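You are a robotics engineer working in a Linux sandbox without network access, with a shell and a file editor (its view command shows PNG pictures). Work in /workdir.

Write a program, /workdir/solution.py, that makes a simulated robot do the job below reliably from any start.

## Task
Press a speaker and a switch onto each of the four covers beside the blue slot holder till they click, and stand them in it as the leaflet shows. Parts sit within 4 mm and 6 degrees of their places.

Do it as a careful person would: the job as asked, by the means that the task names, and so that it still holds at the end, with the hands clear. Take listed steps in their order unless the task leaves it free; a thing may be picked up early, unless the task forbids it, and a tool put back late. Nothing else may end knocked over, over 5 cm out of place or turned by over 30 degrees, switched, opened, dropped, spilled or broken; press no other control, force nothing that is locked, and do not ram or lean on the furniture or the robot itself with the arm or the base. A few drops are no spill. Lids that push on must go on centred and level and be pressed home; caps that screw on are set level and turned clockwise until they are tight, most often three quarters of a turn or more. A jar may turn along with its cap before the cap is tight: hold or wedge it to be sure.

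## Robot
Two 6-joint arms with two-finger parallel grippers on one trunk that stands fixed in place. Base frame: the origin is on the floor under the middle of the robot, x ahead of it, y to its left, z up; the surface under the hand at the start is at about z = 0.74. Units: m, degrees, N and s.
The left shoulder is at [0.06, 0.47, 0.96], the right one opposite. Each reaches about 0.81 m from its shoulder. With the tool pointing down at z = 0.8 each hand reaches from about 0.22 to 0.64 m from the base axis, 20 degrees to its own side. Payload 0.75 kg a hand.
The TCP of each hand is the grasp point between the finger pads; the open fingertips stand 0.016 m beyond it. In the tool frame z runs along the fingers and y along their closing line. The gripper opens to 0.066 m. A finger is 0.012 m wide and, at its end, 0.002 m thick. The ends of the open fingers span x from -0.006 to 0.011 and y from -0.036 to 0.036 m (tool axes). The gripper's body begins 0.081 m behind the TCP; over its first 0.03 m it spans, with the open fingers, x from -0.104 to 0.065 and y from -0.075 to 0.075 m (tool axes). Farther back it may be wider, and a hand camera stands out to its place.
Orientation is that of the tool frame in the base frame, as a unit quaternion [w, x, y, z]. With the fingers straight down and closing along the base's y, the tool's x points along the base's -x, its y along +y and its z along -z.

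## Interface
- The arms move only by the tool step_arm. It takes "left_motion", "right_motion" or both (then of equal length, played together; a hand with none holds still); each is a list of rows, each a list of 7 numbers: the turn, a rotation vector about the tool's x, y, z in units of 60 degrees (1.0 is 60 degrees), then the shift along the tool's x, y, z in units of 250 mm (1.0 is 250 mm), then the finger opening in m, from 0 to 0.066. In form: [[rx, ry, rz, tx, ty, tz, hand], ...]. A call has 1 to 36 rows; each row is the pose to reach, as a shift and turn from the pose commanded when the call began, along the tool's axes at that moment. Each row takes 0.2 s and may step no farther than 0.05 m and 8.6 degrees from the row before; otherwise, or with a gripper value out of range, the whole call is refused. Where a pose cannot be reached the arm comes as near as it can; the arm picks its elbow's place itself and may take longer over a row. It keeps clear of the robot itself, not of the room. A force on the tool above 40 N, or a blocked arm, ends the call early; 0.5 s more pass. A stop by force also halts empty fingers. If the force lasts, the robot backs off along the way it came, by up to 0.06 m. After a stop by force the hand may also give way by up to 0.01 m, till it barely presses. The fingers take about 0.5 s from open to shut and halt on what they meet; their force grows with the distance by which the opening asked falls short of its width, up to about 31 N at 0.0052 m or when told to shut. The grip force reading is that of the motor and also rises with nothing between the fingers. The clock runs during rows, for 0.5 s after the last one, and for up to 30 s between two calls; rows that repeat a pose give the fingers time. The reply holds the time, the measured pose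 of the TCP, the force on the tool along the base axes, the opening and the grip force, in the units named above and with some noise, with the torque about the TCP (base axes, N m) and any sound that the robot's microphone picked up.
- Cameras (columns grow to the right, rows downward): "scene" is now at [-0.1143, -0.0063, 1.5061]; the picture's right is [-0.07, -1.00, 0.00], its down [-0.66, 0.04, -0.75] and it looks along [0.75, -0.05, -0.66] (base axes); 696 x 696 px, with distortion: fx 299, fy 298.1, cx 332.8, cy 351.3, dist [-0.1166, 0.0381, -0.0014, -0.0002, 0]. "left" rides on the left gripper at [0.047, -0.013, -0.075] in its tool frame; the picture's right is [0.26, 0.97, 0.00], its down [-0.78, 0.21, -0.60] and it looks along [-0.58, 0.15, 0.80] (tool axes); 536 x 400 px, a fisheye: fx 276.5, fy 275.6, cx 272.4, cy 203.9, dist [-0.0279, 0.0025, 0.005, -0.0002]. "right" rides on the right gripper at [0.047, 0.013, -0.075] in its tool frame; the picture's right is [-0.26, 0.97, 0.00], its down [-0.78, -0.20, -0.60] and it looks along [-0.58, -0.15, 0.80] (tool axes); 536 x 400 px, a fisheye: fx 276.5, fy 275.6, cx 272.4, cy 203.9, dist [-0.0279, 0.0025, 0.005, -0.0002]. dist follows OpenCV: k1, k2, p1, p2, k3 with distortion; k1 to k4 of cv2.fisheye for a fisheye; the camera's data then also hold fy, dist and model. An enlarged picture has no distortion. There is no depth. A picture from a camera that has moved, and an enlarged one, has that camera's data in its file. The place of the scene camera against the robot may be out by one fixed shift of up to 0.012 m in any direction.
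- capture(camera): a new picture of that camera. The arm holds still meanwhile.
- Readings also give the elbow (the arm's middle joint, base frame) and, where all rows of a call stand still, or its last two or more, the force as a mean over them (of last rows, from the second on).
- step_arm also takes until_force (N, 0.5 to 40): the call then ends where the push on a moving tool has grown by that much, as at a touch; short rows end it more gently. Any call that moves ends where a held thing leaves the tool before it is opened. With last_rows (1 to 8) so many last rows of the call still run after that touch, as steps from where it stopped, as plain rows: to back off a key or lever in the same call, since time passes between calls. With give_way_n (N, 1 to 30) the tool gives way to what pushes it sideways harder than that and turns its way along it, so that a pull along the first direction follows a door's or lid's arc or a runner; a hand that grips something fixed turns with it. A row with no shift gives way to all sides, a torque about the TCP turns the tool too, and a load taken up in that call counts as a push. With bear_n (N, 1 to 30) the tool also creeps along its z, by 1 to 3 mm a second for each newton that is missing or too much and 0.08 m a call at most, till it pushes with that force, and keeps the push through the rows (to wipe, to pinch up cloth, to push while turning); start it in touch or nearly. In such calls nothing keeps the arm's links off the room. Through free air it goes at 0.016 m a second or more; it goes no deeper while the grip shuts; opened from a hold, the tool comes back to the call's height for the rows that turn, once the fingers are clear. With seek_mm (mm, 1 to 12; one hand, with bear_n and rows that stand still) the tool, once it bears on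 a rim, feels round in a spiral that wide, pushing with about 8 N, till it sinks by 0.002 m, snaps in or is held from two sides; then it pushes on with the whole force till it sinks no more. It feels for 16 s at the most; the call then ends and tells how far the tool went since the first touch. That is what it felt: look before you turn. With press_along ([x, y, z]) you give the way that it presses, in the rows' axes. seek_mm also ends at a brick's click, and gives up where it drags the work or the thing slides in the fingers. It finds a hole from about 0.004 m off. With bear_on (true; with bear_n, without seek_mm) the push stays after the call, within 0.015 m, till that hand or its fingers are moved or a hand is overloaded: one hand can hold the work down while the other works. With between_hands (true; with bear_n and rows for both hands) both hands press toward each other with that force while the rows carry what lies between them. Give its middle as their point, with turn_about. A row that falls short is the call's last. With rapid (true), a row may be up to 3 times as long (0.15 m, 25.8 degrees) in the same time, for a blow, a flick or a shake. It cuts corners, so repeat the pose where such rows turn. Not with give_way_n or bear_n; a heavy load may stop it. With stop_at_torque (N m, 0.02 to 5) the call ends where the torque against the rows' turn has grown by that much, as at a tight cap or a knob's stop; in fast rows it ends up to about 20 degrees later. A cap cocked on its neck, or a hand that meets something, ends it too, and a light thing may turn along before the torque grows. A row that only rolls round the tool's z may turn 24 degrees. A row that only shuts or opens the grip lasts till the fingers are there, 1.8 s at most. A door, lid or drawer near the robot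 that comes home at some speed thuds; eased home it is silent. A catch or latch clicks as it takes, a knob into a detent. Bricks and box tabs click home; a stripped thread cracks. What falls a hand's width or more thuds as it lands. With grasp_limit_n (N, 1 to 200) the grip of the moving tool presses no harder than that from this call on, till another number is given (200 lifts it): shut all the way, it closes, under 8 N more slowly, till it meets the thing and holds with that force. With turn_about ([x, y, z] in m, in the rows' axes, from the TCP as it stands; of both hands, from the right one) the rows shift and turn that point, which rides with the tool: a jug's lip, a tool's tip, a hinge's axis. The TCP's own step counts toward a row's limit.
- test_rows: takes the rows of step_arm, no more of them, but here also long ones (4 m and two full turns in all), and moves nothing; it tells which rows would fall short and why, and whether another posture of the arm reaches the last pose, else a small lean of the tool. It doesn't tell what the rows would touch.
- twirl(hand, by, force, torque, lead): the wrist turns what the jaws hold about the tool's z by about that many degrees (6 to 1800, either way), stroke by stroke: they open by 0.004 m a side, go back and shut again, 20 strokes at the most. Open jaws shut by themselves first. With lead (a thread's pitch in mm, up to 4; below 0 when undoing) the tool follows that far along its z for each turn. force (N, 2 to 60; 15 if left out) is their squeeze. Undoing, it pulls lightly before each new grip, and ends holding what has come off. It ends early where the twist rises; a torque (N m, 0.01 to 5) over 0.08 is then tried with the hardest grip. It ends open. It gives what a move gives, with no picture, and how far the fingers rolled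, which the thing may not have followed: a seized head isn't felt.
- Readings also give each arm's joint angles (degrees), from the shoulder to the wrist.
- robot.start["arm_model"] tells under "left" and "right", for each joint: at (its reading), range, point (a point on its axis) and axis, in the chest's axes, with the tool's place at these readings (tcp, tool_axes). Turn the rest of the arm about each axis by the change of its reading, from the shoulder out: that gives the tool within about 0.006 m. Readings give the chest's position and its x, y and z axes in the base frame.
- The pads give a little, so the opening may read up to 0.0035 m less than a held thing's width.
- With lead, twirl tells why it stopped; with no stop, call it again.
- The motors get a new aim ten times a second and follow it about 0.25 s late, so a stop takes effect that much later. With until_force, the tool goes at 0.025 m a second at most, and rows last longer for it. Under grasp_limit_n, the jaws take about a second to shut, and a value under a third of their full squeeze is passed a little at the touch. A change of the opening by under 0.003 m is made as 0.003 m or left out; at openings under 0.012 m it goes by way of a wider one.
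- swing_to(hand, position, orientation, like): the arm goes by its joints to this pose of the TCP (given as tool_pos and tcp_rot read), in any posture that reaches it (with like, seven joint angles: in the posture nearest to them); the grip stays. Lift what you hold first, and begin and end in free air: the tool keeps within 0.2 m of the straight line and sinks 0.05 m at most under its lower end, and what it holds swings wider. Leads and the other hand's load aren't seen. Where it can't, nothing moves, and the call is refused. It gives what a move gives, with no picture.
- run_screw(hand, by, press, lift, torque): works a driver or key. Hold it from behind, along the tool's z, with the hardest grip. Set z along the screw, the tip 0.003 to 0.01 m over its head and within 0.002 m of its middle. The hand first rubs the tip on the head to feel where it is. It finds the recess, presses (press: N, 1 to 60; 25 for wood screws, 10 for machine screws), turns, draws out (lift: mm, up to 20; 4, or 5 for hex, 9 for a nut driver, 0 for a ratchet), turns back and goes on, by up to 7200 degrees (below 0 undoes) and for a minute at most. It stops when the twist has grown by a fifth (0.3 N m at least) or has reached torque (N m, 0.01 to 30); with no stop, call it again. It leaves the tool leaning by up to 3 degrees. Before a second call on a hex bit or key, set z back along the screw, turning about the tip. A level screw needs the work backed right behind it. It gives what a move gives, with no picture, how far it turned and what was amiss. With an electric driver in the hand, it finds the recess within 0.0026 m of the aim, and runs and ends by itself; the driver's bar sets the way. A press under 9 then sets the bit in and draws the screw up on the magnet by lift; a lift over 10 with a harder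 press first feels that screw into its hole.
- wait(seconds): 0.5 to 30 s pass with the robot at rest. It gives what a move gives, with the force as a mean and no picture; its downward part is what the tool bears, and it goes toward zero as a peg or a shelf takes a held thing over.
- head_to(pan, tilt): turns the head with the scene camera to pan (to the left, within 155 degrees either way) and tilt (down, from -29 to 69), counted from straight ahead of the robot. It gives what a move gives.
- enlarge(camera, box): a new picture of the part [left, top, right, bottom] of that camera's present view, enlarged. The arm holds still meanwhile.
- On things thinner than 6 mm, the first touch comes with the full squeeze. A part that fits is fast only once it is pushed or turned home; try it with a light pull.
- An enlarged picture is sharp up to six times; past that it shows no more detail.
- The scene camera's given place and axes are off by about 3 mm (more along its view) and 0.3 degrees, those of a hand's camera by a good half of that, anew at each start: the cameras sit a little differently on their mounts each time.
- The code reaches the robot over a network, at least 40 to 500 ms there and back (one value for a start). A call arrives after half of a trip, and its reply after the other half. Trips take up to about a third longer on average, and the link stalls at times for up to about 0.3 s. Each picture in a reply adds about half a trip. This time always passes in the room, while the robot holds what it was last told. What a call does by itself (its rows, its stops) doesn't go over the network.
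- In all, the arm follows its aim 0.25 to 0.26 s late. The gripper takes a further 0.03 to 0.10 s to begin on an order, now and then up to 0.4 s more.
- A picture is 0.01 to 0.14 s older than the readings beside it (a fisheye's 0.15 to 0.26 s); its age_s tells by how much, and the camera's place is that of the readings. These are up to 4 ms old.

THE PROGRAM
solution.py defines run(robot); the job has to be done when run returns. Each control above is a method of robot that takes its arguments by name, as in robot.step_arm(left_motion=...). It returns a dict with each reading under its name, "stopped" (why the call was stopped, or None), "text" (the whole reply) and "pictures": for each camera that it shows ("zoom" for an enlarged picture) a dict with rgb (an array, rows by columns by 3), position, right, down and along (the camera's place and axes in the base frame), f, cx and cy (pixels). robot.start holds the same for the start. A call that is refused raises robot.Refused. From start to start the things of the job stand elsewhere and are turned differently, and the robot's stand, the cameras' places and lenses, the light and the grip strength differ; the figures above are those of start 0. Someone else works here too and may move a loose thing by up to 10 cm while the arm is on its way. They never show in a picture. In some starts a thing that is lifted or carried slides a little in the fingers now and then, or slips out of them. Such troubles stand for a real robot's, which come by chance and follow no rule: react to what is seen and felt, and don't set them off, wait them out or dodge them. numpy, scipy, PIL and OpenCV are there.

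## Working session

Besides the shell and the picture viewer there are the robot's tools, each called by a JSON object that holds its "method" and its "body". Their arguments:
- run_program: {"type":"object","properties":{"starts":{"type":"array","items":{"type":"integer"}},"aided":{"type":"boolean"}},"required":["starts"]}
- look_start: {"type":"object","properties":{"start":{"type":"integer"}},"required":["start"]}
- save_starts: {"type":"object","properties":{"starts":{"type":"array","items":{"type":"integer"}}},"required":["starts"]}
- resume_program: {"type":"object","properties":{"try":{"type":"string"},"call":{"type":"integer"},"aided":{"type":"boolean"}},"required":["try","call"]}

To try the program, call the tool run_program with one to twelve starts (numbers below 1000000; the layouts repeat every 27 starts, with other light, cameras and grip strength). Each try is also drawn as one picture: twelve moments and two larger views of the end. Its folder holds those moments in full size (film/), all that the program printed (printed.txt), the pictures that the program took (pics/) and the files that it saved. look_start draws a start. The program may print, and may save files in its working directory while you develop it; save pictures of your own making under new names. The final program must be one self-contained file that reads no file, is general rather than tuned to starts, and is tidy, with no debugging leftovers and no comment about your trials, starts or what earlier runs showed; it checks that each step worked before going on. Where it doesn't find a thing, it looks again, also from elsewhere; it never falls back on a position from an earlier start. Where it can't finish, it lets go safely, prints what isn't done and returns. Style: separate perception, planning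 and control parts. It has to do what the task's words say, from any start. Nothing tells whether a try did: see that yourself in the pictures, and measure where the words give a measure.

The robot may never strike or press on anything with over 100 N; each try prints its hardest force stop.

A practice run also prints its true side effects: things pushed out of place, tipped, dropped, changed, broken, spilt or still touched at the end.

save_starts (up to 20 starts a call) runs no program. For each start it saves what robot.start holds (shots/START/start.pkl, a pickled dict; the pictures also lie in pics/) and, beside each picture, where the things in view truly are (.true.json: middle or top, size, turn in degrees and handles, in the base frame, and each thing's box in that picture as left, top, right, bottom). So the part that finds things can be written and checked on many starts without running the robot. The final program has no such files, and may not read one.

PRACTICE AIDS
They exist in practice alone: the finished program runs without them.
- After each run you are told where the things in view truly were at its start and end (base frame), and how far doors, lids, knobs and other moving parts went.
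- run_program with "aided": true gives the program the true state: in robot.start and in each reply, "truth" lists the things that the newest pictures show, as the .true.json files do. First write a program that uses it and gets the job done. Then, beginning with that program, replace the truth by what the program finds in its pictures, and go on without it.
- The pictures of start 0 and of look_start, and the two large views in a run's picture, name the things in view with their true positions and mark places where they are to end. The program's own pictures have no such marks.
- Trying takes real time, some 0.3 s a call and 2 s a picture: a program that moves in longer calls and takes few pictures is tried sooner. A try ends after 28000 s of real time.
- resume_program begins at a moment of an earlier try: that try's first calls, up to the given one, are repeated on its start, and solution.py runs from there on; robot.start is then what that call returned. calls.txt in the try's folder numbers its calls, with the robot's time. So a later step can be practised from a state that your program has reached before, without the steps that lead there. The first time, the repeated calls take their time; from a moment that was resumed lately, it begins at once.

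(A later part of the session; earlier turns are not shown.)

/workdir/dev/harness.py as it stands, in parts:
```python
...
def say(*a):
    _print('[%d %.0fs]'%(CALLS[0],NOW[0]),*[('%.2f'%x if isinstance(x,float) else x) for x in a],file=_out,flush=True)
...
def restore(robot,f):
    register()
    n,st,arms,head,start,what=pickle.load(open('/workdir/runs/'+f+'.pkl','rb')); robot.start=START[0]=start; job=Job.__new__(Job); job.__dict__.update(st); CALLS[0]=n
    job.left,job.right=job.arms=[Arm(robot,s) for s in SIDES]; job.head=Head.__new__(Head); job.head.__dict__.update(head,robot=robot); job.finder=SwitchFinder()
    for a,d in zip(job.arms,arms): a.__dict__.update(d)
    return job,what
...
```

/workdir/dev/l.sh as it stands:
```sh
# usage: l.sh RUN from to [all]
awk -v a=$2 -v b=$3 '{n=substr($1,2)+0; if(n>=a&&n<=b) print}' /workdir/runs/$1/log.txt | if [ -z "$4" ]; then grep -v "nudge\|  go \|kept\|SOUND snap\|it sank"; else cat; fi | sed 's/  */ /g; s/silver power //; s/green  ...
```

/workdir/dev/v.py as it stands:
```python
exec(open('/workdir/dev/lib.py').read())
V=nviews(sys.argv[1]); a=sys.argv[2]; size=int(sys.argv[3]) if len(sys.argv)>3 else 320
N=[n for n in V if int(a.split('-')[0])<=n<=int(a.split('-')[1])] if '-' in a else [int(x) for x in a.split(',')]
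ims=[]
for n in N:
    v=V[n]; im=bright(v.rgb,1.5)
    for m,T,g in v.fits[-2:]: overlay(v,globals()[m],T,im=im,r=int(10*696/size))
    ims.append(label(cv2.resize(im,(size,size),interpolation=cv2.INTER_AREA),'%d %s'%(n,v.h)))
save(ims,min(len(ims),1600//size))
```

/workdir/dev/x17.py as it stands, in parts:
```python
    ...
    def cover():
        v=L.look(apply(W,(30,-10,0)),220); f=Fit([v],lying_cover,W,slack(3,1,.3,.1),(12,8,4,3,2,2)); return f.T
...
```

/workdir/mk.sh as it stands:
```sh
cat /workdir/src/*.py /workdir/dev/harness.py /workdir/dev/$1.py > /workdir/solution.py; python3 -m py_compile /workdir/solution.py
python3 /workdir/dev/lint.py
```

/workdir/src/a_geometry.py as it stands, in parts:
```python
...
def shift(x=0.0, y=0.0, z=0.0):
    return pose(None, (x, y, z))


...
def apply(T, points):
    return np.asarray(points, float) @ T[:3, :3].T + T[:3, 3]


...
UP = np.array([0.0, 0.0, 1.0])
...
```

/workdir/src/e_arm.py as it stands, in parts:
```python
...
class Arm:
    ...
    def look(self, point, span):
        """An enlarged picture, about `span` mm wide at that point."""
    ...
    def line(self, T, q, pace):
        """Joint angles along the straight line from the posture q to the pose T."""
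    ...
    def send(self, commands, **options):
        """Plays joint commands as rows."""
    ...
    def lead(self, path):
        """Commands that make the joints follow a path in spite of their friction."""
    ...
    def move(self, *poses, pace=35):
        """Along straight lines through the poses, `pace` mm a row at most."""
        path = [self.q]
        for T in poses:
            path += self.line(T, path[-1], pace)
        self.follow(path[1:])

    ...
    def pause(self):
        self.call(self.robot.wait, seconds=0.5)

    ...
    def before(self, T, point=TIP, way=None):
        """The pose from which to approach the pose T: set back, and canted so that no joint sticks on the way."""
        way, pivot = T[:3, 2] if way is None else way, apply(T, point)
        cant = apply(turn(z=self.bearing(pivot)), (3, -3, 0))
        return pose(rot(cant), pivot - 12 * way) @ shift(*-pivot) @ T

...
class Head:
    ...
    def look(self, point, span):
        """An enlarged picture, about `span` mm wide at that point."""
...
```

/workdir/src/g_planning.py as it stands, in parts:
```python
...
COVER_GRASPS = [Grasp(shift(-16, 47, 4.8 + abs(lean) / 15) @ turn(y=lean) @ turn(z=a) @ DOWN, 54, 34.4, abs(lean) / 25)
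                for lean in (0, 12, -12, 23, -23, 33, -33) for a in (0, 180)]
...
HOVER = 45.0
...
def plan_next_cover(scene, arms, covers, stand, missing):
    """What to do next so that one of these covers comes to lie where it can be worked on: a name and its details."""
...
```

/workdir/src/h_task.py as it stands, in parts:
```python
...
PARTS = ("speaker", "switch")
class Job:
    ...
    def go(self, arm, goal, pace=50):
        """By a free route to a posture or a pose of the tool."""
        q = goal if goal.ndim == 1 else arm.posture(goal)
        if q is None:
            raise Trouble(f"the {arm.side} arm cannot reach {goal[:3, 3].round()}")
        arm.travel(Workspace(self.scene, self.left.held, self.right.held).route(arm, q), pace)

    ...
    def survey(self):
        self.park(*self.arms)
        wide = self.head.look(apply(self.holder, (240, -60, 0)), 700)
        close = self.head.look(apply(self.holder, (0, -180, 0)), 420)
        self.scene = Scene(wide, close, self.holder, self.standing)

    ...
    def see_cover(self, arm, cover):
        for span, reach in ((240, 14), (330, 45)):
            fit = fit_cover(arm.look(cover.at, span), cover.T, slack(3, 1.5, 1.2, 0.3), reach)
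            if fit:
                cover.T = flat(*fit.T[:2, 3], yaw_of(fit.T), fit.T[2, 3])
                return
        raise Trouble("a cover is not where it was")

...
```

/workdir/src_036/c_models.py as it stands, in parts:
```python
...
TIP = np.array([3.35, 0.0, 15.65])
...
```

```bash
cd /workdir && W=160 sh dev/l.sh 044_start0 46 60 all; cat > dev/x37.py <<'E'
def experiment(robot):
    job,what=restore(robot,'044_start0/k39'); arm=job.right
    job.survey(); cover=job.scene.covers[2]; grasp=COVER_GRASPS[0]
    what, thing, *how = plan_next_cover(job.scene, job.arms, job.scene.covers, job.next_stand, PARTS); grasp=how[2]
    arm.asked_opening=54; job.go(arm, shift(z=HOVER + 20) @ cover.T @ grasp.T); job.see_cover(arm,cover); T=cover.T@grasp.T
    arm.move(arm.before(T,way=-UP),pace=25); arm.look(apply(T,TIP),150)
    path=arm.line(T,arm.q,17); say(arm.q,arm.command)
    for c in arm.lead(path): arm.send([c]); say(c,arm.q,apply(arm.tool,TIP)-apply(T,TIP),arm.force)
    arm.look(apply(T,TIP),150)
E
sh mk.sh x37
```

```text
[48 66s] grip right (54.0,) -> 54.00 sag [0. 0.1 0. ]
[49 68s] go right [443. -38. 808.] err [0.6 1.5 0.6] [ 0.3 -0.3 0. ] q [ 50. 56. 48. -3. 73. 136.]
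[51 72s] go right [ 327. -467. 963.] err [-0.1 1.1 0.8] [ 0. 0. -0.3] q [ 0. -14. 124. 0. 70. 1.]
[52 73s] kept k52 advance
[54 73s] SURVEY 0 [] (cover<[ 399. -232.5 740. ] -158> cover<[599.5 -54.8 740. ] -84> cover<[421. -36.7 740. ] -86> cover<[ 624. -212.8 740. ] -92>) (board<[373
[54 73s] plan_next_cover -> (bring cover<[421. -36.7 740. ] -86> <[355. -45. 740.] 90> right G(w34.4 o54 t12 c0.5)) cpu 0.8
[54 73s] TAKE_COVER right cover<[421. -36.7 740. ] -86> G(w34.4 o54 t12 c0.5)
[55 79s] go right [467. -25. 825.] err [ 0.9 0.9 -2. ] [-0. -0.2 0. ] q [ 46. 56. 46. 6. 68. 129.]
[56 79s] TRUE cover [425. -37. 749.] -87.00 0 [0.74, 0.759]
[56 79s] fit 56 lying_cover 0.95 138 off [-2. 0.4 -0.4 0. -0.1 -0.5]
[57 81s] go right [468. -24. 771.] err [-1.5 -1.6 -3.8] [-0.4 0.1 0.1] q [ 45. 58. 54. 11. 57. 124.]
[58 83s] settle right [ 0.3 0.5 -1.3] F [ 6.8 5.8 -1.5]
[58 83s] approach right 2.50 1.30 calls 2 err [ 0.3 0.5 -1.3] own 
[58 83s] TAKE right cover<[421.3 -34.7 739.6] -86> G(w34.4 o54 t12 c0.5) 200
[59 84s] grip right (0, 200) -> 34.30 sag [-0.2 -0.1 -0. ]
[60 86s] go right [468. -22. 804.] err [-0. 0.8 -0. ] [ 0. -0. 0.4] q [ 46. 58. 46. 6. 66. 128.]
no attribute part size 1009
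no attribute part shape 1010
```

{"method": "resume_program", "body": {"try": "runs/044_start0", "call": 39, "aided": true}}

```text
start 0: the program ran to its end; ended at 67 s after 12 calls; force stops 0; side effects: wj cover0 is still touched; picture: runs/045_start0/film.png
truly, at the start (base frame, m): bare safe cover middle [0.399, -0.056, 0.749], turned -87.0 degrees; bare safe cover middle [0.402, -0.232, 0.749], turned -159.0 degrees; bare safe cover middle [0.603, -0.055, 0.749], turned -84.0 degrees; bare safe cover middle [0.626, -0.212, 0.749], turned -93.0 degrees; green safe speaker middle [0.4, 0.172, 0.756], turned -90.0 degrees; silver power switch middle [0.307, 0.181, 0.743], turned -80.0 degrees; green safe speaker middle [0.4, 0.136, 0.756], turned -90.0 degrees; silver power switch middle [0.302, 0.112, 0.743], turned 73.0 degrees; green safe speaker middle [0.4, 0.1, 0.756], turned -90.0 degrees; silver power switch middle [0.302, 0.053, 0.743], turned 77.0 degrees; green safe speaker middle [0.4, 0.064, 0.756], turned -90.0 degrees; silver power switch middle [0.358, 0.064, 0.757], turned -90.0 degrees; white parts board middle [0.378, 0.118, 0.747], turned -90.0 degrees; grey tray middle [0.415, 0.305, 0.751], turned -90.0 degrees
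truly, at the end (base frame, m): bare safe cover middle [0.425, -0.037, 0.749], turned -87.0 degrees; bare safe cover middle [0.402, -0.232, 0.749], turned -159.0 degrees; bare safe cover middle [0.603, -0.055, 0.749], turned -84.0 degrees; bare safe cover middle [0.626, -0.212, 0.749], turned -93.0 degrees; green safe speaker middle [0.4, 0.172, 0.756], turned -90.0 degrees; silver power switch middle [0.307, 0.181, 0.743], turned -80.0 degrees; green safe speaker middle [0.4, 0.136, 0.756], turned -90.0 degrees; silver power switch middle [0.302, 0.112, 0.743], turned 73.0 degrees; green safe speaker middle [0.4, 0.1, 0.756], turned -90.0 degrees; silver power switch middle [0.302, 0.053, 0.743], turned 77.0 degrees; green safe speaker middle [0.4, 0.064, 0.756], turned -90.0 degrees; silver power switch middle [0.358, 0.064, 0.757], turned -90.0 degrees; white parts board middle [0.378, 0.118, 0.747], turned -90.0 degrees; yellow cloth middle [0.452, 0.537, 0.756], its own corners [[0.421, 0.619, 0.741], [0.372, 0.531, 0.76], [0.416, 0.433, 0.741], [0.537, 0.543, 0.741]], 30% lying open; grey tray middle [0.415, 0.305, 0.751], turned -90.0 degrees; green test cell middle [0.615, 0.43, 0.765], turned -90.0 degrees
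```

```bash
cd /workdir && cut -c1-220 runs/045_start0/log.txt | sed 's/  */ /g' | tail -14; python3 dev/v.py 045_start0 43-52 380
```

```text
[41 0s] plan_next_cover -> (bring cover<[394.5 -56. 740. ] -86> <[355. -45. 740.] 90> right G(w34.4 o54 t0 c0.0)) cpu 0.9
[42 60s] go right [441. -41. 825.] err [-0.2 -0.9 -1.8] [ 0.1 -0. 0.3] q [ 49. 55. 48. -3. 76. 135.]
[43 60s] TRUE bare safe cover [399. -56. 749.] -87.00 0 [0.74, 0.759]
[43 60s] fit 43 lying_cover 0.97 144 off [-0.3 0.4 -0.5 0. -0.2 -0. ]
[44 62s] go right [441. -41. 772.] err [-0.5 -0.7 1.5] [-0.4 0.2 -0.1] q [ 48. 56. 55. -0. 65. 133.]
[45 62s] TRUE bare safe cover [423. -39. 749.] -87.00 0 [0.74, 0.759]
[45 62s] [ 48.38 56.3 54.5 -0.02 65. 132.88] [ 48.21 56.1 54.89 0.18 64.13 132.6 ]
[46 63s] [ 48.54 56.13 53.61 -0.12 65.1 132.93] [ 48.39 56.36 54.35 -0. 65.18 132.9 ] [-0.65 -0.53 13.69] [-8.2 -9.3 2.3]
[47 64s] [ 48.77 56.93 52.53 -0.79 65.89 133.4 ] [ 48.64 56.72 53.67 -0.68 65.46 133.5 ] [ 0.18 0.57 13.4 ] [ -9.4 -10.2 4.6]
[48 65s] [ 49.33 59.01 49.65 -2.43 67.95 134.49] [ 49.12 58.49 50.17 -2.19 68.27 134.49] [ 2. 2.02 12.78] [-5.4 -7. 10. ]
[49 66s] [ 49.58 59.99 48.27 -3.14 68.94 134.95] [ 49.41 58.91 49.35 -3.08 68.86 135.51] [ 2.61 2.41 12.54] [-12.9 -15.2 13.3]
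[50 67s] [ 49.65 60.26 47.89 -3.33 69.21 135.07] [ 49.5 59.41 48.36 -3.32 69.66 135.69] [ 2.97 2.82 12.52] [-12.3 -14.5 13.8]
[51 67s] TRUE bare safe cover [425. -37. 749.] -87.00 0 [0.74, 0.759]
[51 67s] END cpu 3.58
```

View /tmp/m.png

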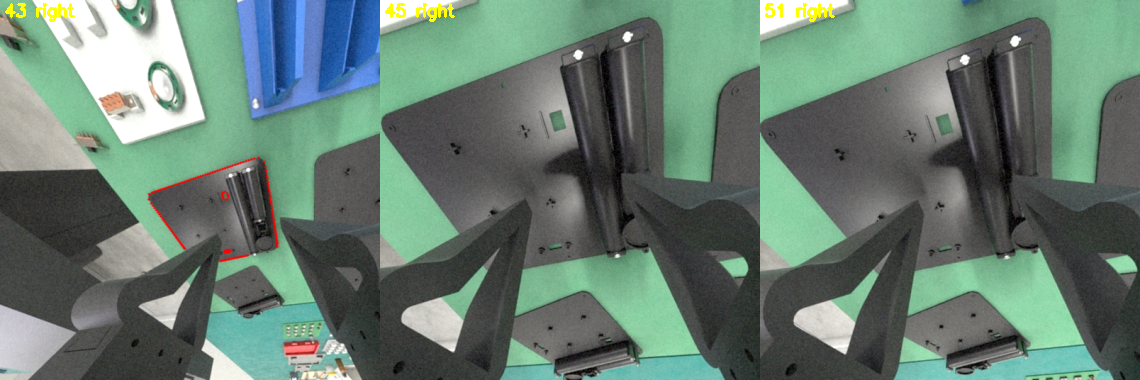

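```bash
cd /workdir && W=160 sh dev/l.sh 044_start7 68 90 all | grep -v kept; cat > dev/x37.py <<'E'
def experiment(robot):
    job,what=restore(robot,'044_start7/k61'); arm=job.left; CALLS[0]=67
    arm.pause(); arm.look(apply(arm.tool,TIP),150); say(arm.q,arm.force)
E
sh mk.sh x37
```

```text
[69 115s] grip left (53.699999999999996,) -> 53.70 sag [-0. -0.1 0.1]
[70 117s] go left [407. 4. 800.] err [ 2. -2.3 3.6] [-0.4 -0.3 0. ] q [ 53. 58. 44. 3. 74. 139.]
[72 122s] go left [320. 476. 960.] err [ 0.9 1.3 -1. ] [ 0.1 -0.1 0.2] q [ -0. -14. 124. -0. 70. 0.]
[76 124s] SURVEY 0 [] (cover<[357.2 -12.5 740. ] -91> cover<[ 333.7 -157.3 740. ] -90> cover<[556.4 -12.4 740. ] -92> cover<[ 556.9 -221.4 740. ] 122>) (board<[
[76 124s] plan_next_cover -> (bring cover<[357.2 -12.5 740. ] -91> <[305. -15. 740.] 90> left G(w34.4 o54 t0 c0.0)) cpu 0.8
[76 124s] TAKE_COVER left cover<[357.2 -12.5 740. ] -91> G(w34.4 o54 t0 c0.0)
[77 130s] go left [405. 6. 825.] err [ 1.3 -2.5 -1.7] [ 0.2 0.2 -0.2] q [ 53. 57. 42. 3. 79. 139.]
[78 130s] TRUE cover [364. -15. 749.] -91.00 0 [0.74, 0.759]
[78 130s] fit 78 lying_cover 0.99 151 off [ 0.4 1.1 -0.5 0.1 -0.1 -0.3]
[79 133s] go left [405. 6. 772.] err [-1.3 0.4 -2. ] [ 0.2 0.2 -0.2] q [ 54. 57. 53. -0. 65. 141.]
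[80 135s] settle left [0.6 0.1 1.8] F [-4.5 5.9 -0.2]
[81 136s] go left [404. 5. 771.] err [-0.3 0.5 0.7] [-0. 0. -0.4] q [ 54. 57. 53. -0. 65. 141.]
[82 139s] settle left [ 0.1 0.3 -1.1] F [-0.7 2.1 -1.1]
[83 140s] go left [405. 5. 772.] err [-0.2 -0.4 1.1] [-0.2 0.1 -0.3] q [ 54. 57. 53. -0. 65. 141.]
[84 142s] settle left [-0.1 0.6 -0.4] F [-4.5 5.5 -1. ]
[84 142s] approach left 2.50 1.30 calls 6 err [-0.3 0.5 -0.4] own 
[84 142s] TAKE left cover<[358.4 -12.8 739.5] -91> G(w34.4 o54 t0 c0.0) 200
[85 144s] grip left (0, 200) -> 34.00 sag [ 0.2 -0.2 -0. ]
[86 145s] go left [406. 6. 805.] err [ 0.8 -0.7 0.6] [-0.1 -0.2 0. ] q [ 53. 57. 45. 3. 75. 139.]
[87 145s] TRUE cover [365. -16. 794.] -91.00 0 [0.785, 0.804]
[87 145s] fit 87 raised 0.78 91 off [-0.3 0.1 0.7 0.3 -0.6 0.1]
[87 145s] LAY left <[305. -15. 740.] 90> 54
[88 152s] go left [258. -34. 805.] err [-1.1 1.3 -4.3] [ 0.2 0.1 -0.1] q [ 68. 47. 65. 3. 64. -25.]
[89 154s] go left [257. -33. 768.] err [-1.2 1.3 -4.9] [ 0.5 0.2 -0.3] q [ 69. 49. 70. -1. 56. -21.]
[90 156s] settle left [-0.1 -0.9 1.4] F [-3.1 6. -1.4]
[90 156s] approach left 3 2 calls 2 err [-0.1 -0.9 1.5] own [-0.9 0.1 1.5]
no attribute part size 1009
no attribute part shape 1010
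```

{"method": "resume_program", "body": {"try": "runs/044_start7", "call": 67, "aided": true}}

```text
start 7: the program ran to its end; ended at 116 s after 2 calls; force stops 0; side effects: none; picture: runs/046_start7/film.png
truly, at the start (base frame, m): bare safe cover middle [0.355, -0.01, 0.749], turned -90.0 degrees; bare safe cover middle [0.341, -0.16, 0.749], turned -90.0 degrees; bare safe cover middle [0.564, -0.014, 0.749], turned -93.0 degrees; bare safe cover middle [0.565, -0.223, 0.749], turned 123.0 degrees; green safe speaker middle [0.35, 0.202, 0.756], turned -85.0 degrees; silver power switch middle [0.266, 0.238, 0.743], turned 116.0 degrees; green safe speaker middle [0.354, 0.167, 0.756], turned -85.0 degrees; silver power switch middle [0.263, 0.194, 0.743], turned -68.0 degrees; green safe speaker middle [0.357, 0.131, 0.756], turned -85.0 degrees; silver power switch middle [0.268, 0.118, 0.743], turned -101.0 degrees; green safe speaker middle [0.361, 0.095, 0.756], turned -85.0 degrees; silver power switch middle [0.322, 0.113, 0.749], turned 26.0 degrees; white parts board middle [0.334, 0.147, 0.747], turned -85.0 degrees; grey tray middle [0.365, 0.355, 0.751], turned -90.0 degrees; green circuit board middle [0.485, -0.417, 0.752], turned -90.0 degrees; green test cell middle [0.61, 0.39, 0.765], turned -90.0 degrees
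truly, at the end (base frame, m): bare safe cover middle [0.364, -0.015, 0.749], turned -91.0 degrees; bare safe cover middle [0.341, -0.16, 0.749], turned -90.0 degrees; bare safe cover middle [0.564, -0.014, 0.749], turned -93.0 degrees; bare safe cover middle [0.565, -0.223, 0.749], turned 123.0 degrees; green safe speaker middle [0.35, 0.202, 0.756], turned -85.0 degrees; silver power switch middle [0.266, 0.238, 0.743], turned 116.0 degrees; green safe speaker middle [0.354, 0.167, 0.756], turned -85.0 degrees; silver power switch middle [0.263, 0.194, 0.743], turned -68.0 degrees; green safe speaker middle [0.357, 0.131, 0.756], turned -85.0 degrees; silver power switch middle [0.268, 0.118, 0.743], turned -101.0 degrees; green safe speaker middle [0.361, 0.095, 0.756], turned -85.0 degrees; silver power switch middle [0.322, 0.113, 0.749], turned 26.0 degrees; white parts board middle [0.334, 0.147, 0.747], turned -85.0 degrees; green circuit board middle [0.485, -0.417, 0.752], turned -90.0 degrees; red door shell middle [0.485, -0.584, 0.748], turned -90.0 degrees; number five key middle [0.603, -0.538, 0.751], turned -90.0 degrees
```

```bash
cd /workdir && cat runs/046_start7/log.txt; python3 dev/v.py 046_start7 60-80 700
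```

```text
[69 115s]      TRUE bare safe cover [364. -15. 749.] -91.00 0 [0.74, 0.759]
[69 115s] [ 52.67  60.8   45.91   2.91  70.11 138.7 ] [-2.32  3.07 -0.03]
[69 115s] END cpu 1.48
```

View /tmp/m.png

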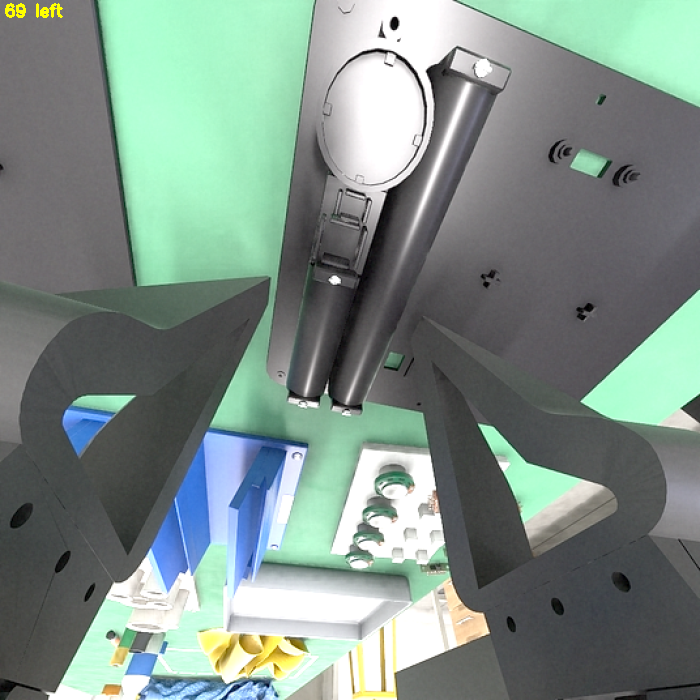

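```bash
cd /workdir && W=170 sh dev/l.sh 044_start0 128 245 | grep -v "settle\|pushed"
```

```text
[129 193s] TRUE switch [358. 64. 757.] -90.00 0 [0.75, 0.764]
[129 193s] fit 129 switch 0.61 175 off [ 0.2 0.3 0.1 -0. 0.7 0. ] tilt 1
[129 193s] EXAMINE -> True cpu 9.6
[129 193s] plan_picking -> (0.62 left G(w6 o20 t0 c0.0) fit) cpu 0.3
[129 193s] COME_TO left switch<[354.6 63.6 752.8] -89> G(w6 o20 t0 c0.0)
[131 198s] TRUE switch [358. 64. 757.] -90.00 0 [0.75, 0.764]
[131 198s] fit 131 switch 0.64 149 off [-0.8 0.3 -0.7 0.1 -0.3 0.1] tilt 0
[133 201s] TRUE switch [358. 64. 757.] -90.00 0 [0.75, 0.764]
[133 201s] fit 133 switch 0.59 136 off [ 0.2 -0.1 -0.2 0.3 0.3 -0. ] tilt 0
[134 204s] approach left 1.20 0.90 calls 1 err [0.5 0.4 0.1] own 
[134 204s] TAKE left switch<[354.8 64.2 752. ] -89> G(w6 o20 t0 c0.0) 15
[135 206s] grip left (0, 15) -> 5.90 sag [ 0. -0.1 0.2]
[137 208s] grip left (0,) -> 5.90 sag [ 1.2 -1.6 2.8]
[139 213s] TRUE switch [370. 2. 794.] 88.00 1 [0.787, 0.801]
[139 213s] fit 139 switch 0.62 90 off [-0.1 -0.9 1.8 -0.7 1.1 0.2] tilt 1
[140 213s] TRUE cover [360. -41. 749.] 88.00 0 [0.74, 0.759]
[140 213s] fit 140 lying_cover 1.00 121 off [ 0.4 0.1 -0.8 0.1 -0.1 -0.1]
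[149 231s] approach left 0.60 4 calls 8 err [ 0.3 -0.7 4.1] own [-0.7 -0.3 4.1]
[151 234s] PUSH left False
[151 234s] XXX switch left at [ 2.3 -0.3 4.6 -0.4 0.3 0.1] False after [ 3. -0.1 3. ]
[154 237s] TRUE switch [372. 3. 794.] 88.00 0 [0.786, 0.801]
[154 237s] fit 154 switch 0.61 89 off [-0.1 0.1 -0.1 0.2 0.2 0. ] tilt 0
[155 237s] TRUE cover [360. -41. 749.] 88.00 0 [0.74, 0.759]
[155 237s] fit 155 lying_cover 1.00 121 off [ 0.9 -0.4 -3.1 0. -0.2 -0.1]
[158 243s] PRINT Trying again: the left hand is held up short of [362. 7. 758.].
[158 243s] RECOVER
[163 248s] TRUE switch [373. 1. 774.] 88.00 1 [0.767, 0.782]
[163 248s] fit 163 switch 0.62 90 off [-0. 0.2 -0.4 0.5 -0.4 -0.1] tilt 1
[163 248s] SET_DOWN left
[163 248s] LAY left <[440. 100. 745.] -120> 14.90
[166 257s] approach left 3 2 calls 2 err [-0.4 -0.3 -0.5] own [ 0.4 -0.2 -0.5]
[167 258s] grip left (14.899999999999999,) -> 15.10 sag [-0. 0.1 0. ]
[172 264s] SURVEY 0 ['speaker'] (cover<[599.5 -54.8 740. ] -84> cover<[ 399. -232.6 740. ] -158> cover<[ 624. -212.8 740. ] -92> cover<[356. -41.1 740. ] 88>) (board<[373
[174 268s] TRUE white parts board [378. 118. 747.] -90.00 0 [0.74, 0.754]
[178 275s] TRUE cover [360. -41. 749.] 88.00 0 [0.74, 0.759]
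[178 275s] plan_next_cover -> (bring cover<[356. -41.1 740. ] 88> <[356. -41.1 740. ] 88> None None) cpu 0.2
[178 275s] EXAMINE glint<[298.3 55.1 745. ] 0>
[182 283s] TRUE switch [302. 53. 743.] 77.00 90 [0.74, 0.747]
[184 285s] TRUE switch [302. 53. 743.] 77.00 90 [0.74, 0.747]
[184 285s] find 182 184 0.70 397 [ 0.51 -2.77 -3.88] z [0.27 0.96 0.01] y [ 0.96 -0.27 0. ] knob 2.00
[184 285s] FIND_KNOB switch<[298. 49.5 743.5] -109> 2.00
[184 285s] EXAMINE -> True cpu 5.2
[184 285s] plan_picking -> (2.01 right G(w26.5 o35 t99 c0.0) hand over) cpu 0.9
[186 296s] COME_TO right switch<[298. 49.5 743.5] -109> G(w26.5 o35 t99 c0.0)
[188 299s] TRUE switch [302. 53. 743.] 77.00 90 [0.74, 0.747]
[188 299s] fit 188 switch 0.60 187 off [-1.6 -0.7 0.5 -0.2 -0.9 -0.7] tilt 90
[190 302s] TRUE switch [302. 53. 743.] 77.00 90 [0.74, 0.747]
[190 302s] fit 190 switch 0.63 189 off [ 0.4 0.4 -0.5 -0.2 -0.2 0.2] tilt 90
[191 306s] approach right 1.20 0.90 calls 1 err [ 0.6 -0.4 0.2] own 
[191 306s] TAKE right switch<[297.7 49.5 742.3] 125> G(w26.5 o35 t99 c0.0) 15
[192 308s] grip right (0, 15) -> 13.20 sag [-1.9 1. 0.4]
[193 308s] grip right (35,) -> 35.40 sag [0.2 0.2 0.2]
[194 310s] PRINT Trying again: the right hand missed a switch.
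[194 310s] RECOVER
[197 313s] grip right (40,) -> 40.20 sag [ 0.2 -0. 0.1]
[203 320s] SURVEY 0 ['speaker'] (cover<[ 399. -232.6 740. ] -158> cover<[599.5 -54.8 740. ] -84> cover<[ 624. -212.8 740. ] -92> cover<[355.9 -41.1 740. ] 88>) (board<[37
[205 324s] TRUE white parts board [378. 118. 747.] -90.00 0 [0.74, 0.754]
[209 332s] TRUE cover [360. -41. 749.] 88.00 0 [0.74, 0.759]
[209 332s] plan_next_cover -> (bring cover<[355.9 -41.1 740. ] 88> <[355.9 -41.1 740. ] 88> None None) cpu 0.2
[209 332s] EXAMINE glint<[298.8 114. 745. ] 0>
[213 339s] TRUE switch [302. 112. 743.] 73.00 90 [0.74, 0.747]
[215 342s] TRUE switch [302. 112. 743.] 73.00 90 [0.74, 0.747]
[215 342s] find 213 215 0.68 385 [-0.08 -3.06 -3.42] z [0.34 0.94 0.01] y [ 0.94 -0.34 -0. ] knob 2.63
[215 342s] FIND_KNOB switch<[297.7 108.1 743.5] -86> 2.63
[215 342s] EXAMINE -> True cpu 5.4
[215 342s] plan_picking -> (6.33 left G(w26.5 o35 t99 c1.5) hand over) cpu 0.5
[215 342s] COME_TO left switch<[297.7 108.1 743.5] -86> G(w26.5 o35 t99 c1.5)
[217 353s] TRUE switch [302. 112. 743.] 73.00 90 [0.74, 0.747]
[217 353s] fit 217 switch 0.60 188 off [-1.5 -0.4 1.5 1. -0.4 1.1] tilt 90
[219 356s] TRUE switch [302. 112. 743.] 73.00 90 [0.74, 0.747]
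[219 356s] fit 219 switch 0.63 192 off [ 0.2 -0.3 -0.3 -0.2 -0.2 -0.5] tilt 90
[220 360s] approach left 1.20 0.90 calls 1 err [-0.1 -0.5 0.2] own 
[220 360s] TAKE left switch<[297.4 109.5 742.2] -13> G(w26.5 o35 t99 c1.5) 15
[221 362s] grip left (0, 15) -> 26.70 sag [ 0.1 -0.1 0.2]
[223 363s] TRUE switch [302. 112. 790.] -9.00 90 [0.786, 0.794]
[223 363s] fit 223 switch 0.69 197 off [ 1.1 -0.3 1.4 -2.8 0.1 1. ] tilt 91
[223 363s] HAND_OVER left <[370. -25. 790.] 90> G(w6 o20 t0 c0.0)
[226 374s] TRUE switch [373. -25. 790.] 91.00 50 [0.783, 0.798]
[226 374s] fit 226 switch 0.60 170 off [ 0.2 0. -0.3 0.1 0.1 0.1] tilt 50
[226 374s] COME_TO right switch<[369.8 -22.4 787.1] 91> G(w6 o20 t0 c0.0)
[228 380s] TRUE switch [373. -25. 791.] 91.00 50 [0.783, 0.798]
[228 380s] fit 228 switch 0.68 143 off [-0.1 0.6 1.3 1.5 -0.1 -0.4] tilt 50
[230 382s] TRUE switch [374. -25. 791.] 91.00 50 [0.783, 0.798]
[230 382s] fit 230 switch 0.57 117 off [ 0.2 0. 0.4 -0. -0.2 0.6] tilt 51
[231 386s] approach right 1.20 0.90 calls 1 err [ 0.2 -0.5 -0.4] own 
[232 387s] grip right (0, 200) -> 5.90 sag [0.1 0.3 0.3]
[233 388s] grip left (38,) -> 37.80 sag [ 1.1 -0.5 1.3]
[236 394s] HAND_OVER -> right cpu 4.8
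[237 394s] grip right (0,) -> 5.90 sag [0.3 0.1 0.6]
[239 399s] TRUE switch [354. 6. 794.] 88.00 2 [0.787, 0.802]
[239 399s] fit 239 switch 0.66 89 off [-0.2 -0.5 -0.5 -0.8 -0.2 -0.2] tilt 1
[240 399s] TRUE cover [360. -41. 749.] 88.00 0 [0.74, 0.759]
[240 399s] fit 240 lying_cover 0.81 91 off [-1.4 -0.4 0.5 0. 0.1 -0.4]
```

```bash
cd /workdir && wc -l src/*.py && cat src/e_arm.py
```

```text
   199 src/a_geometry.py
   322 src/b_vision.py
   205 src/c_models.py
   253 src/d_finding.py
   172 src/d_scene.py
   284 src/e_arm.py
    69 src/f_calibration.py
   397 src/g_planning.py
   461 src/h_task.py
  2362 total
# ======================================================================================
# Control: one arm with its gripper and camera. Poses are true ones, not those of the readings.
# ======================================================================================

class Trouble(Exception):
    """A step did not work."""


class Stopped(Trouble):
    """A move was ended early by the robot."""


OPEN = 66.0
REST = np.array([0.0, -14.0, 124.0, 0.0, 70.0, 0.0])
STIFFNESS = np.array([43.0, 284.0, 284.0, 10.4, 37.0, 10.4])     # of the joints, N m per radian


class Arm:
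    def __init__(self, robot, side):
        self.robot, self.side = robot, side
        self.sign = 1 if side == "left" else -1
        self.chain = Chain(robot.start["arm_model"][side], robot.start["chest position"])
        self.shoulder = self.chain.shoulder
        self.offsets, self.base = np.zeros(6), np.eye(4)
        self.held, self.grasp, self.snapped = None, None, False
        self.read(robot.start)
        self.lens = View(robot.start["pictures"][side])
        self.mount = inv(self.tool) @ self.lens.T
        self.command, self.asked_opening = self.q.copy(), self.opening

    # ---- readings

    def read(self, reply):
        """Takes in a reply; the tool's pose in it sharpens the rounded joint angles."""
        def value(name):
            return np.array(reply[f"{self.side}_{name}"], float)

        q, T = value("joint angles")[Chain.USED], pose(from_quaternion(value("tcp_rot")), 1000 * value("tool_pos"))
        reached, J = self.chain.jacobian(q)
        error = np.r_[T[:3, 3] - reached[:3, 3], rotvec(T[:3, :3] @ reached[:3, :3].T)]
        self.q = q + np.linalg.solve(J.T @ J + 4 * np.eye(6), J.T @ error)
        self.opening = 1000 * float(value("opening"))
        self.force = value("mean force" if f"{self.side}_mean force" in reply else "ft_force")
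        self.snapped |= "snap" in str(reply.get("heard"))

    def place(self, q):
        return self.base @ self.chain.forward(q + self.offsets)

    @property
    def tool(self):
        return self.place(self.q)

    @property
    def load(self):
        """The pose of the thing held."""
        return self.tool @ inv(self.grasp)

    @property
    def fingers(self):
        return [solid.grown(0.5).placed(self.tool) for solid in finger_solids(self.opening)]

    @property
    def parked(self):
        return np.abs(self.q - REST).max() < 3

    def bearing(self, point):
        return np.degrees(np.arctan2(point[1] - self.shoulder[1], point[0] - self.shoulder[0]))

    def look(self, point, span):
        """An enlarged picture, about `span` mm wide at that point."""
        self.lens.T = self.tool @ self.mount
        size = np.array(self.lens.rgb.shape[1::-1])
        half = min(self.lens.f[0] * span / 2 / np.linalg.norm(point - self.lens.eye), size[1] / 2)
        middle = np.clip(self.lens.pixels(np.asarray(point, float)), half, size - half)
        box = [int(a) for a in np.r_[middle - half, middle + half]]
        view = View(self.robot.enlarge(camera=self.side, box=box)["pictures"]["zoom"])
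        view.T, view.screens = self.tool @ self.mount, self.fingers
        return view

    # ---- kinematics

    def solve(self, T, near):
        q = self.chain.inverse(inv(self.base) @ T, near + self.offsets)
        return None if q is None else q - self.offsets

    def posture(self, T):
        """The joint angles for a pose, well away from a straight elbow or wrist; None if there are none."""
        q = self.chain.posture(inv(self.base) @ T)
        if q is None or q[2] < 30 or q[4] < 15 or abs(q[3]) > 150 or self.chain.room(q - self.offsets) < 4:
            return None
        return q - self.offsets

    def line(self, T, q, pace):
        """Joint angles along the straight line from the posture q to the pose T."""
        start, path = self.place(q), []
        distance, angle = gap(start, T)
        for t in easing(max(distance / pace, angle * 3 / pace)):
            q = self.solve(blend(start, T, t), q)
            if q is None or self.chain.room(q) < 1:
                raise Trouble(f"the {self.side} arm cannot reach {T[:3, 3].round()}")
            path.append(q)
        return path

    def sweep(self, goal, q, pace):
        """Joint angles evenly from the posture q to the posture `goal`."""
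        distance = gap(self.place(q), self.place(goal))[0]
        return [q + t * (goal - q) for t in easing(max(distance / pace, np.abs(goal - q).max() * 3 / pace))]

    @staticmethod
    def play_of(q):
        """How far the command must lie from a joint to move it backward and forward."""
        return (np.array([-0.15, -1.85 - 0.023 * q[1], -0.55 - 0.006 * q[1], -0.1, -0.1, -0.05]),
                np.array([0.16, -0.17, 0.0, 0.1, 0.1, 0.05]))

    def slack(self, q):
        """The command under which the joints rest at q with no strain."""
        return q + np.mean(self.play_of(q), 0)

    # ---- moves

    def call(self, control, **arguments):
        try:
            reply = control(**arguments)
        except self.robot.Refused as refusal:
            raise Trouble(f"{self.side} arm: {refusal}") from None
        self.read(reply)
        return reply

    def send(self, commands, **options):
        """Plays joint commands as rows."""
        fine, opening = [self.command], min(self.asked_opening, OPEN) / 1000
        for command in commands:
            distance, angle = gap(self.chain.forward(fine[-1]), self.chain.forward(command))
            fine += list(np.linspace(fine[-1], command, 2 + int(max(distance / 110, angle / 20)))[1:])
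        for first in range(1, len(fine), 36):
            origin = inv(self.chain.forward(self.command))
            poses = [origin @ self.chain.forward(c) for c in fine[first:first + 36]]
            rows = [[float(a) for a in np.r_[rotvec(T) / 60, T[:3, 3] / 250, opening]] for T in poses]
            rapid = (np.array([gap(a, b) for a, b in zip([np.eye(4)] + poses, poses)]) > (48, 8.3)).any()
            reply = self.call(self.robot.step_arm, **{f"{self.side}_motion": rows}, rapid=bool(rapid), **options)
            self.command = fine[first:first + 36][-1]
            if reply["stopped"]:
                self.command = self.q.copy()
                raise Stopped(f"{self.side} arm: {reply['stopped']}")
            if any("out of reach" in remark for remark in reply):
                self.swing(self.q)

    def lead(self, path):
        """Commands that make the joints follow a path in spite of their friction."""
        commands, command, before = [], self.command, self.q
        for k, q in enumerate(path):
            low, high = self.play_of(q)
            way = np.sign(q - before) * (np.abs(q - before) > 0.01)
            ahead = np.where(way > 0, high, low)
            taken_up = np.where(way != 0, before + ahead, command)
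            if k == 0 and np.abs(taken_up - command).max() > 0.8:
                commands.append(taken_up)
            command, before = np.where(way != 0, q + ahead, command), q
            commands.append(command)
        return commands

    def follow(self, path):
        self.send(self.lead(path))

    def move(self, *poses, pace=35):
        """Along straight lines through the poses, `pace` mm a row at most."""
        path = [self.q]
        for T in poses:
            path += self.line(T, path[-1], pace)
        self.follow(path[1:])

    def travel(self, postures, pace=50):
        """By the joints through the postures."""
        path = [self.q]
        for q in postures:
            if np.abs(q - path[-1]).max() > 0.2:
                path += self.sweep(q, path[-1], pace)
        self.follow(path[1:])
        self.check_arrival(self.place(postures[-1]))

    def check_arrival(self, T):
        if gap(self.tool, T)[0] > 11:
            self.swing(self.q)
            raise Trouble(f"the {self.side} arm does not get to {T[:3, 3].round()}")

    def pause(self):
        self.call(self.robot.wait, seconds=0.5)

    def swing(self, q):
        """To a posture by the robot's own joint move, which also makes the commanded pose known."""
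        command = self.slack(q)
        aimed = self.chain.forward(command)
        self.call(self.robot.swing_to, hand=self.side, position=[float(a) for a in aimed[:3, 3] / 1000],
                  orientation=to_quaternion(aimed), like=[float(a) for a in np.insert(q, 2, 0)])
        self.command = command

    def before(self, T, point=TIP, way=None):
        """The pose from which to approach the pose T: set back, and canted so that no joint sticks on the way."""
        way, pivot = T[:3, 2] if way is None else way, apply(T, point)
        cant = apply(turn(z=self.bearing(pivot)), (3, -3, 0))
        return pose(rot(cant), pivot - 12 * way) @ shift(*-pivot) @ T

    def settle(self, T):
        """Moves straight to a pose and takes the strain off the joints, which would else creep on."""
        path = self.line(T, self.q, 17)
        commands = self.lead(path)
        self.send(commands + [commands[-1], self.slack(path[-1])])

    def approach(self, T, across, along, point=TIP, way=None, tries=5):
        """Comes to a pose along the fingers, and anew while a point of the tool ends farther off than allowed."""
        way, aimed = T[:3, 2] if way is None else way, T
        for attempt in range(tries):
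            if not alike(self.tool, self.before(aimed, point, way), (4, 2.5)):
                self.move(self.before(aimed, point, way), pace=25)
            self.settle(aimed)
            error = apply(self.tool, point) - apply(T, point)
            miss = max(abs(error @ way) / along, np.linalg.norm(np.cross(error, way)) / across)
            if miss < 1 + 0.15 * attempt or np.linalg.norm(error) > 5:
                break
            aimed = shift(*-np.clip(error / 3, -0.5, 0.5)) @ aimed
        if np.linalg.norm(error) > max(across, along) + 1.5:
            raise Trouble(f"the {self.side} hand is held up short of {T[:3, 3].round()}")

    def push(self, force):
        """What must be added to the command for the soft joints to bear down with that force."""
        return np.degrees(np.degrees(-force * self.chain.jacobian(self.q)[1][2]) / 1000 / STIFFNESS)

    def drag(self, T, force):
        """Along a straight line to the pose, bearing down with that force."""
        self.send([command + self.push(force) for command in self.lead([self.q] + self.line(T, self.q, 10))])

    def press(self, force):
        """Presses straight down on what the hand touches, and eases off; tells whether something snapped."""
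        touching, self.snapped = self.slack(self.q), False
        touching[1] = self.q[1] + self.play_of(self.q)[1][1]
        self.send([touching + self.push(force * share) for share in (0.1, 0.2, 0.4, 0.7, 1, 1, 1)])
        self.send([self.slack(self.q)])
        return self.snapped

    def press_home(self, force, width):
        """Presses down while feeling round for the seat, `width` mm at most; tells whether something snapped."""
        along = [float(a) for a in -self.chain.forward(self.command)[2, :3]]
        self.snapped = False
        with contextlib.suppress(Stopped):
            self.send([self.command] * 3, bear_n=force, seek_mm=width, press_along=along)
        self.command = self.q.copy()
        return self.snapped

    def grip(self, opening, limit=200):
        self.asked_opening = opening
        self.send([self.command], grasp_limit_n=limit)

    def let_go(self, opening):
        self.held = None
        self.grip(opening)


def easing(rows):
    """Fractions of a way that takes about so many rows at full pace, with a gentle start and end."""
    count = int(np.ceil(rows))
    if rows < 0.15:
        return np.ones(1)
    speeds = np.r_[0.4, np.ones(count), 0.45, 0.12]
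    return np.cumsum(speeds) / speeds.sum()


class Head:
    """The camera on the robot's head, set once to look at the table."""

    def __init__(self, robot):
        self.robot, self.shift = robot, np.eye(4)
        robot.head_to(pan=0, tilt=52)
        self.whole = View(robot.capture(camera="scene")["pictures"]["scene"])

    def look(self, point, span):
        """An enlarged picture, about `span` mm wide at that point."""
        middle = self.whole.pixels(np.asarray(point, float))
        half = self.whole.f[0] * span / 2 / np.linalg.norm(point - self.whole.eye)
        box = [int(a) for a in np.r_[middle - half, middle + half]]
        view = View(self.robot.enlarge(camera="scene", box=box)["pictures"]["zoom"])
        view.T = self.shift @ view.T
        return view
```

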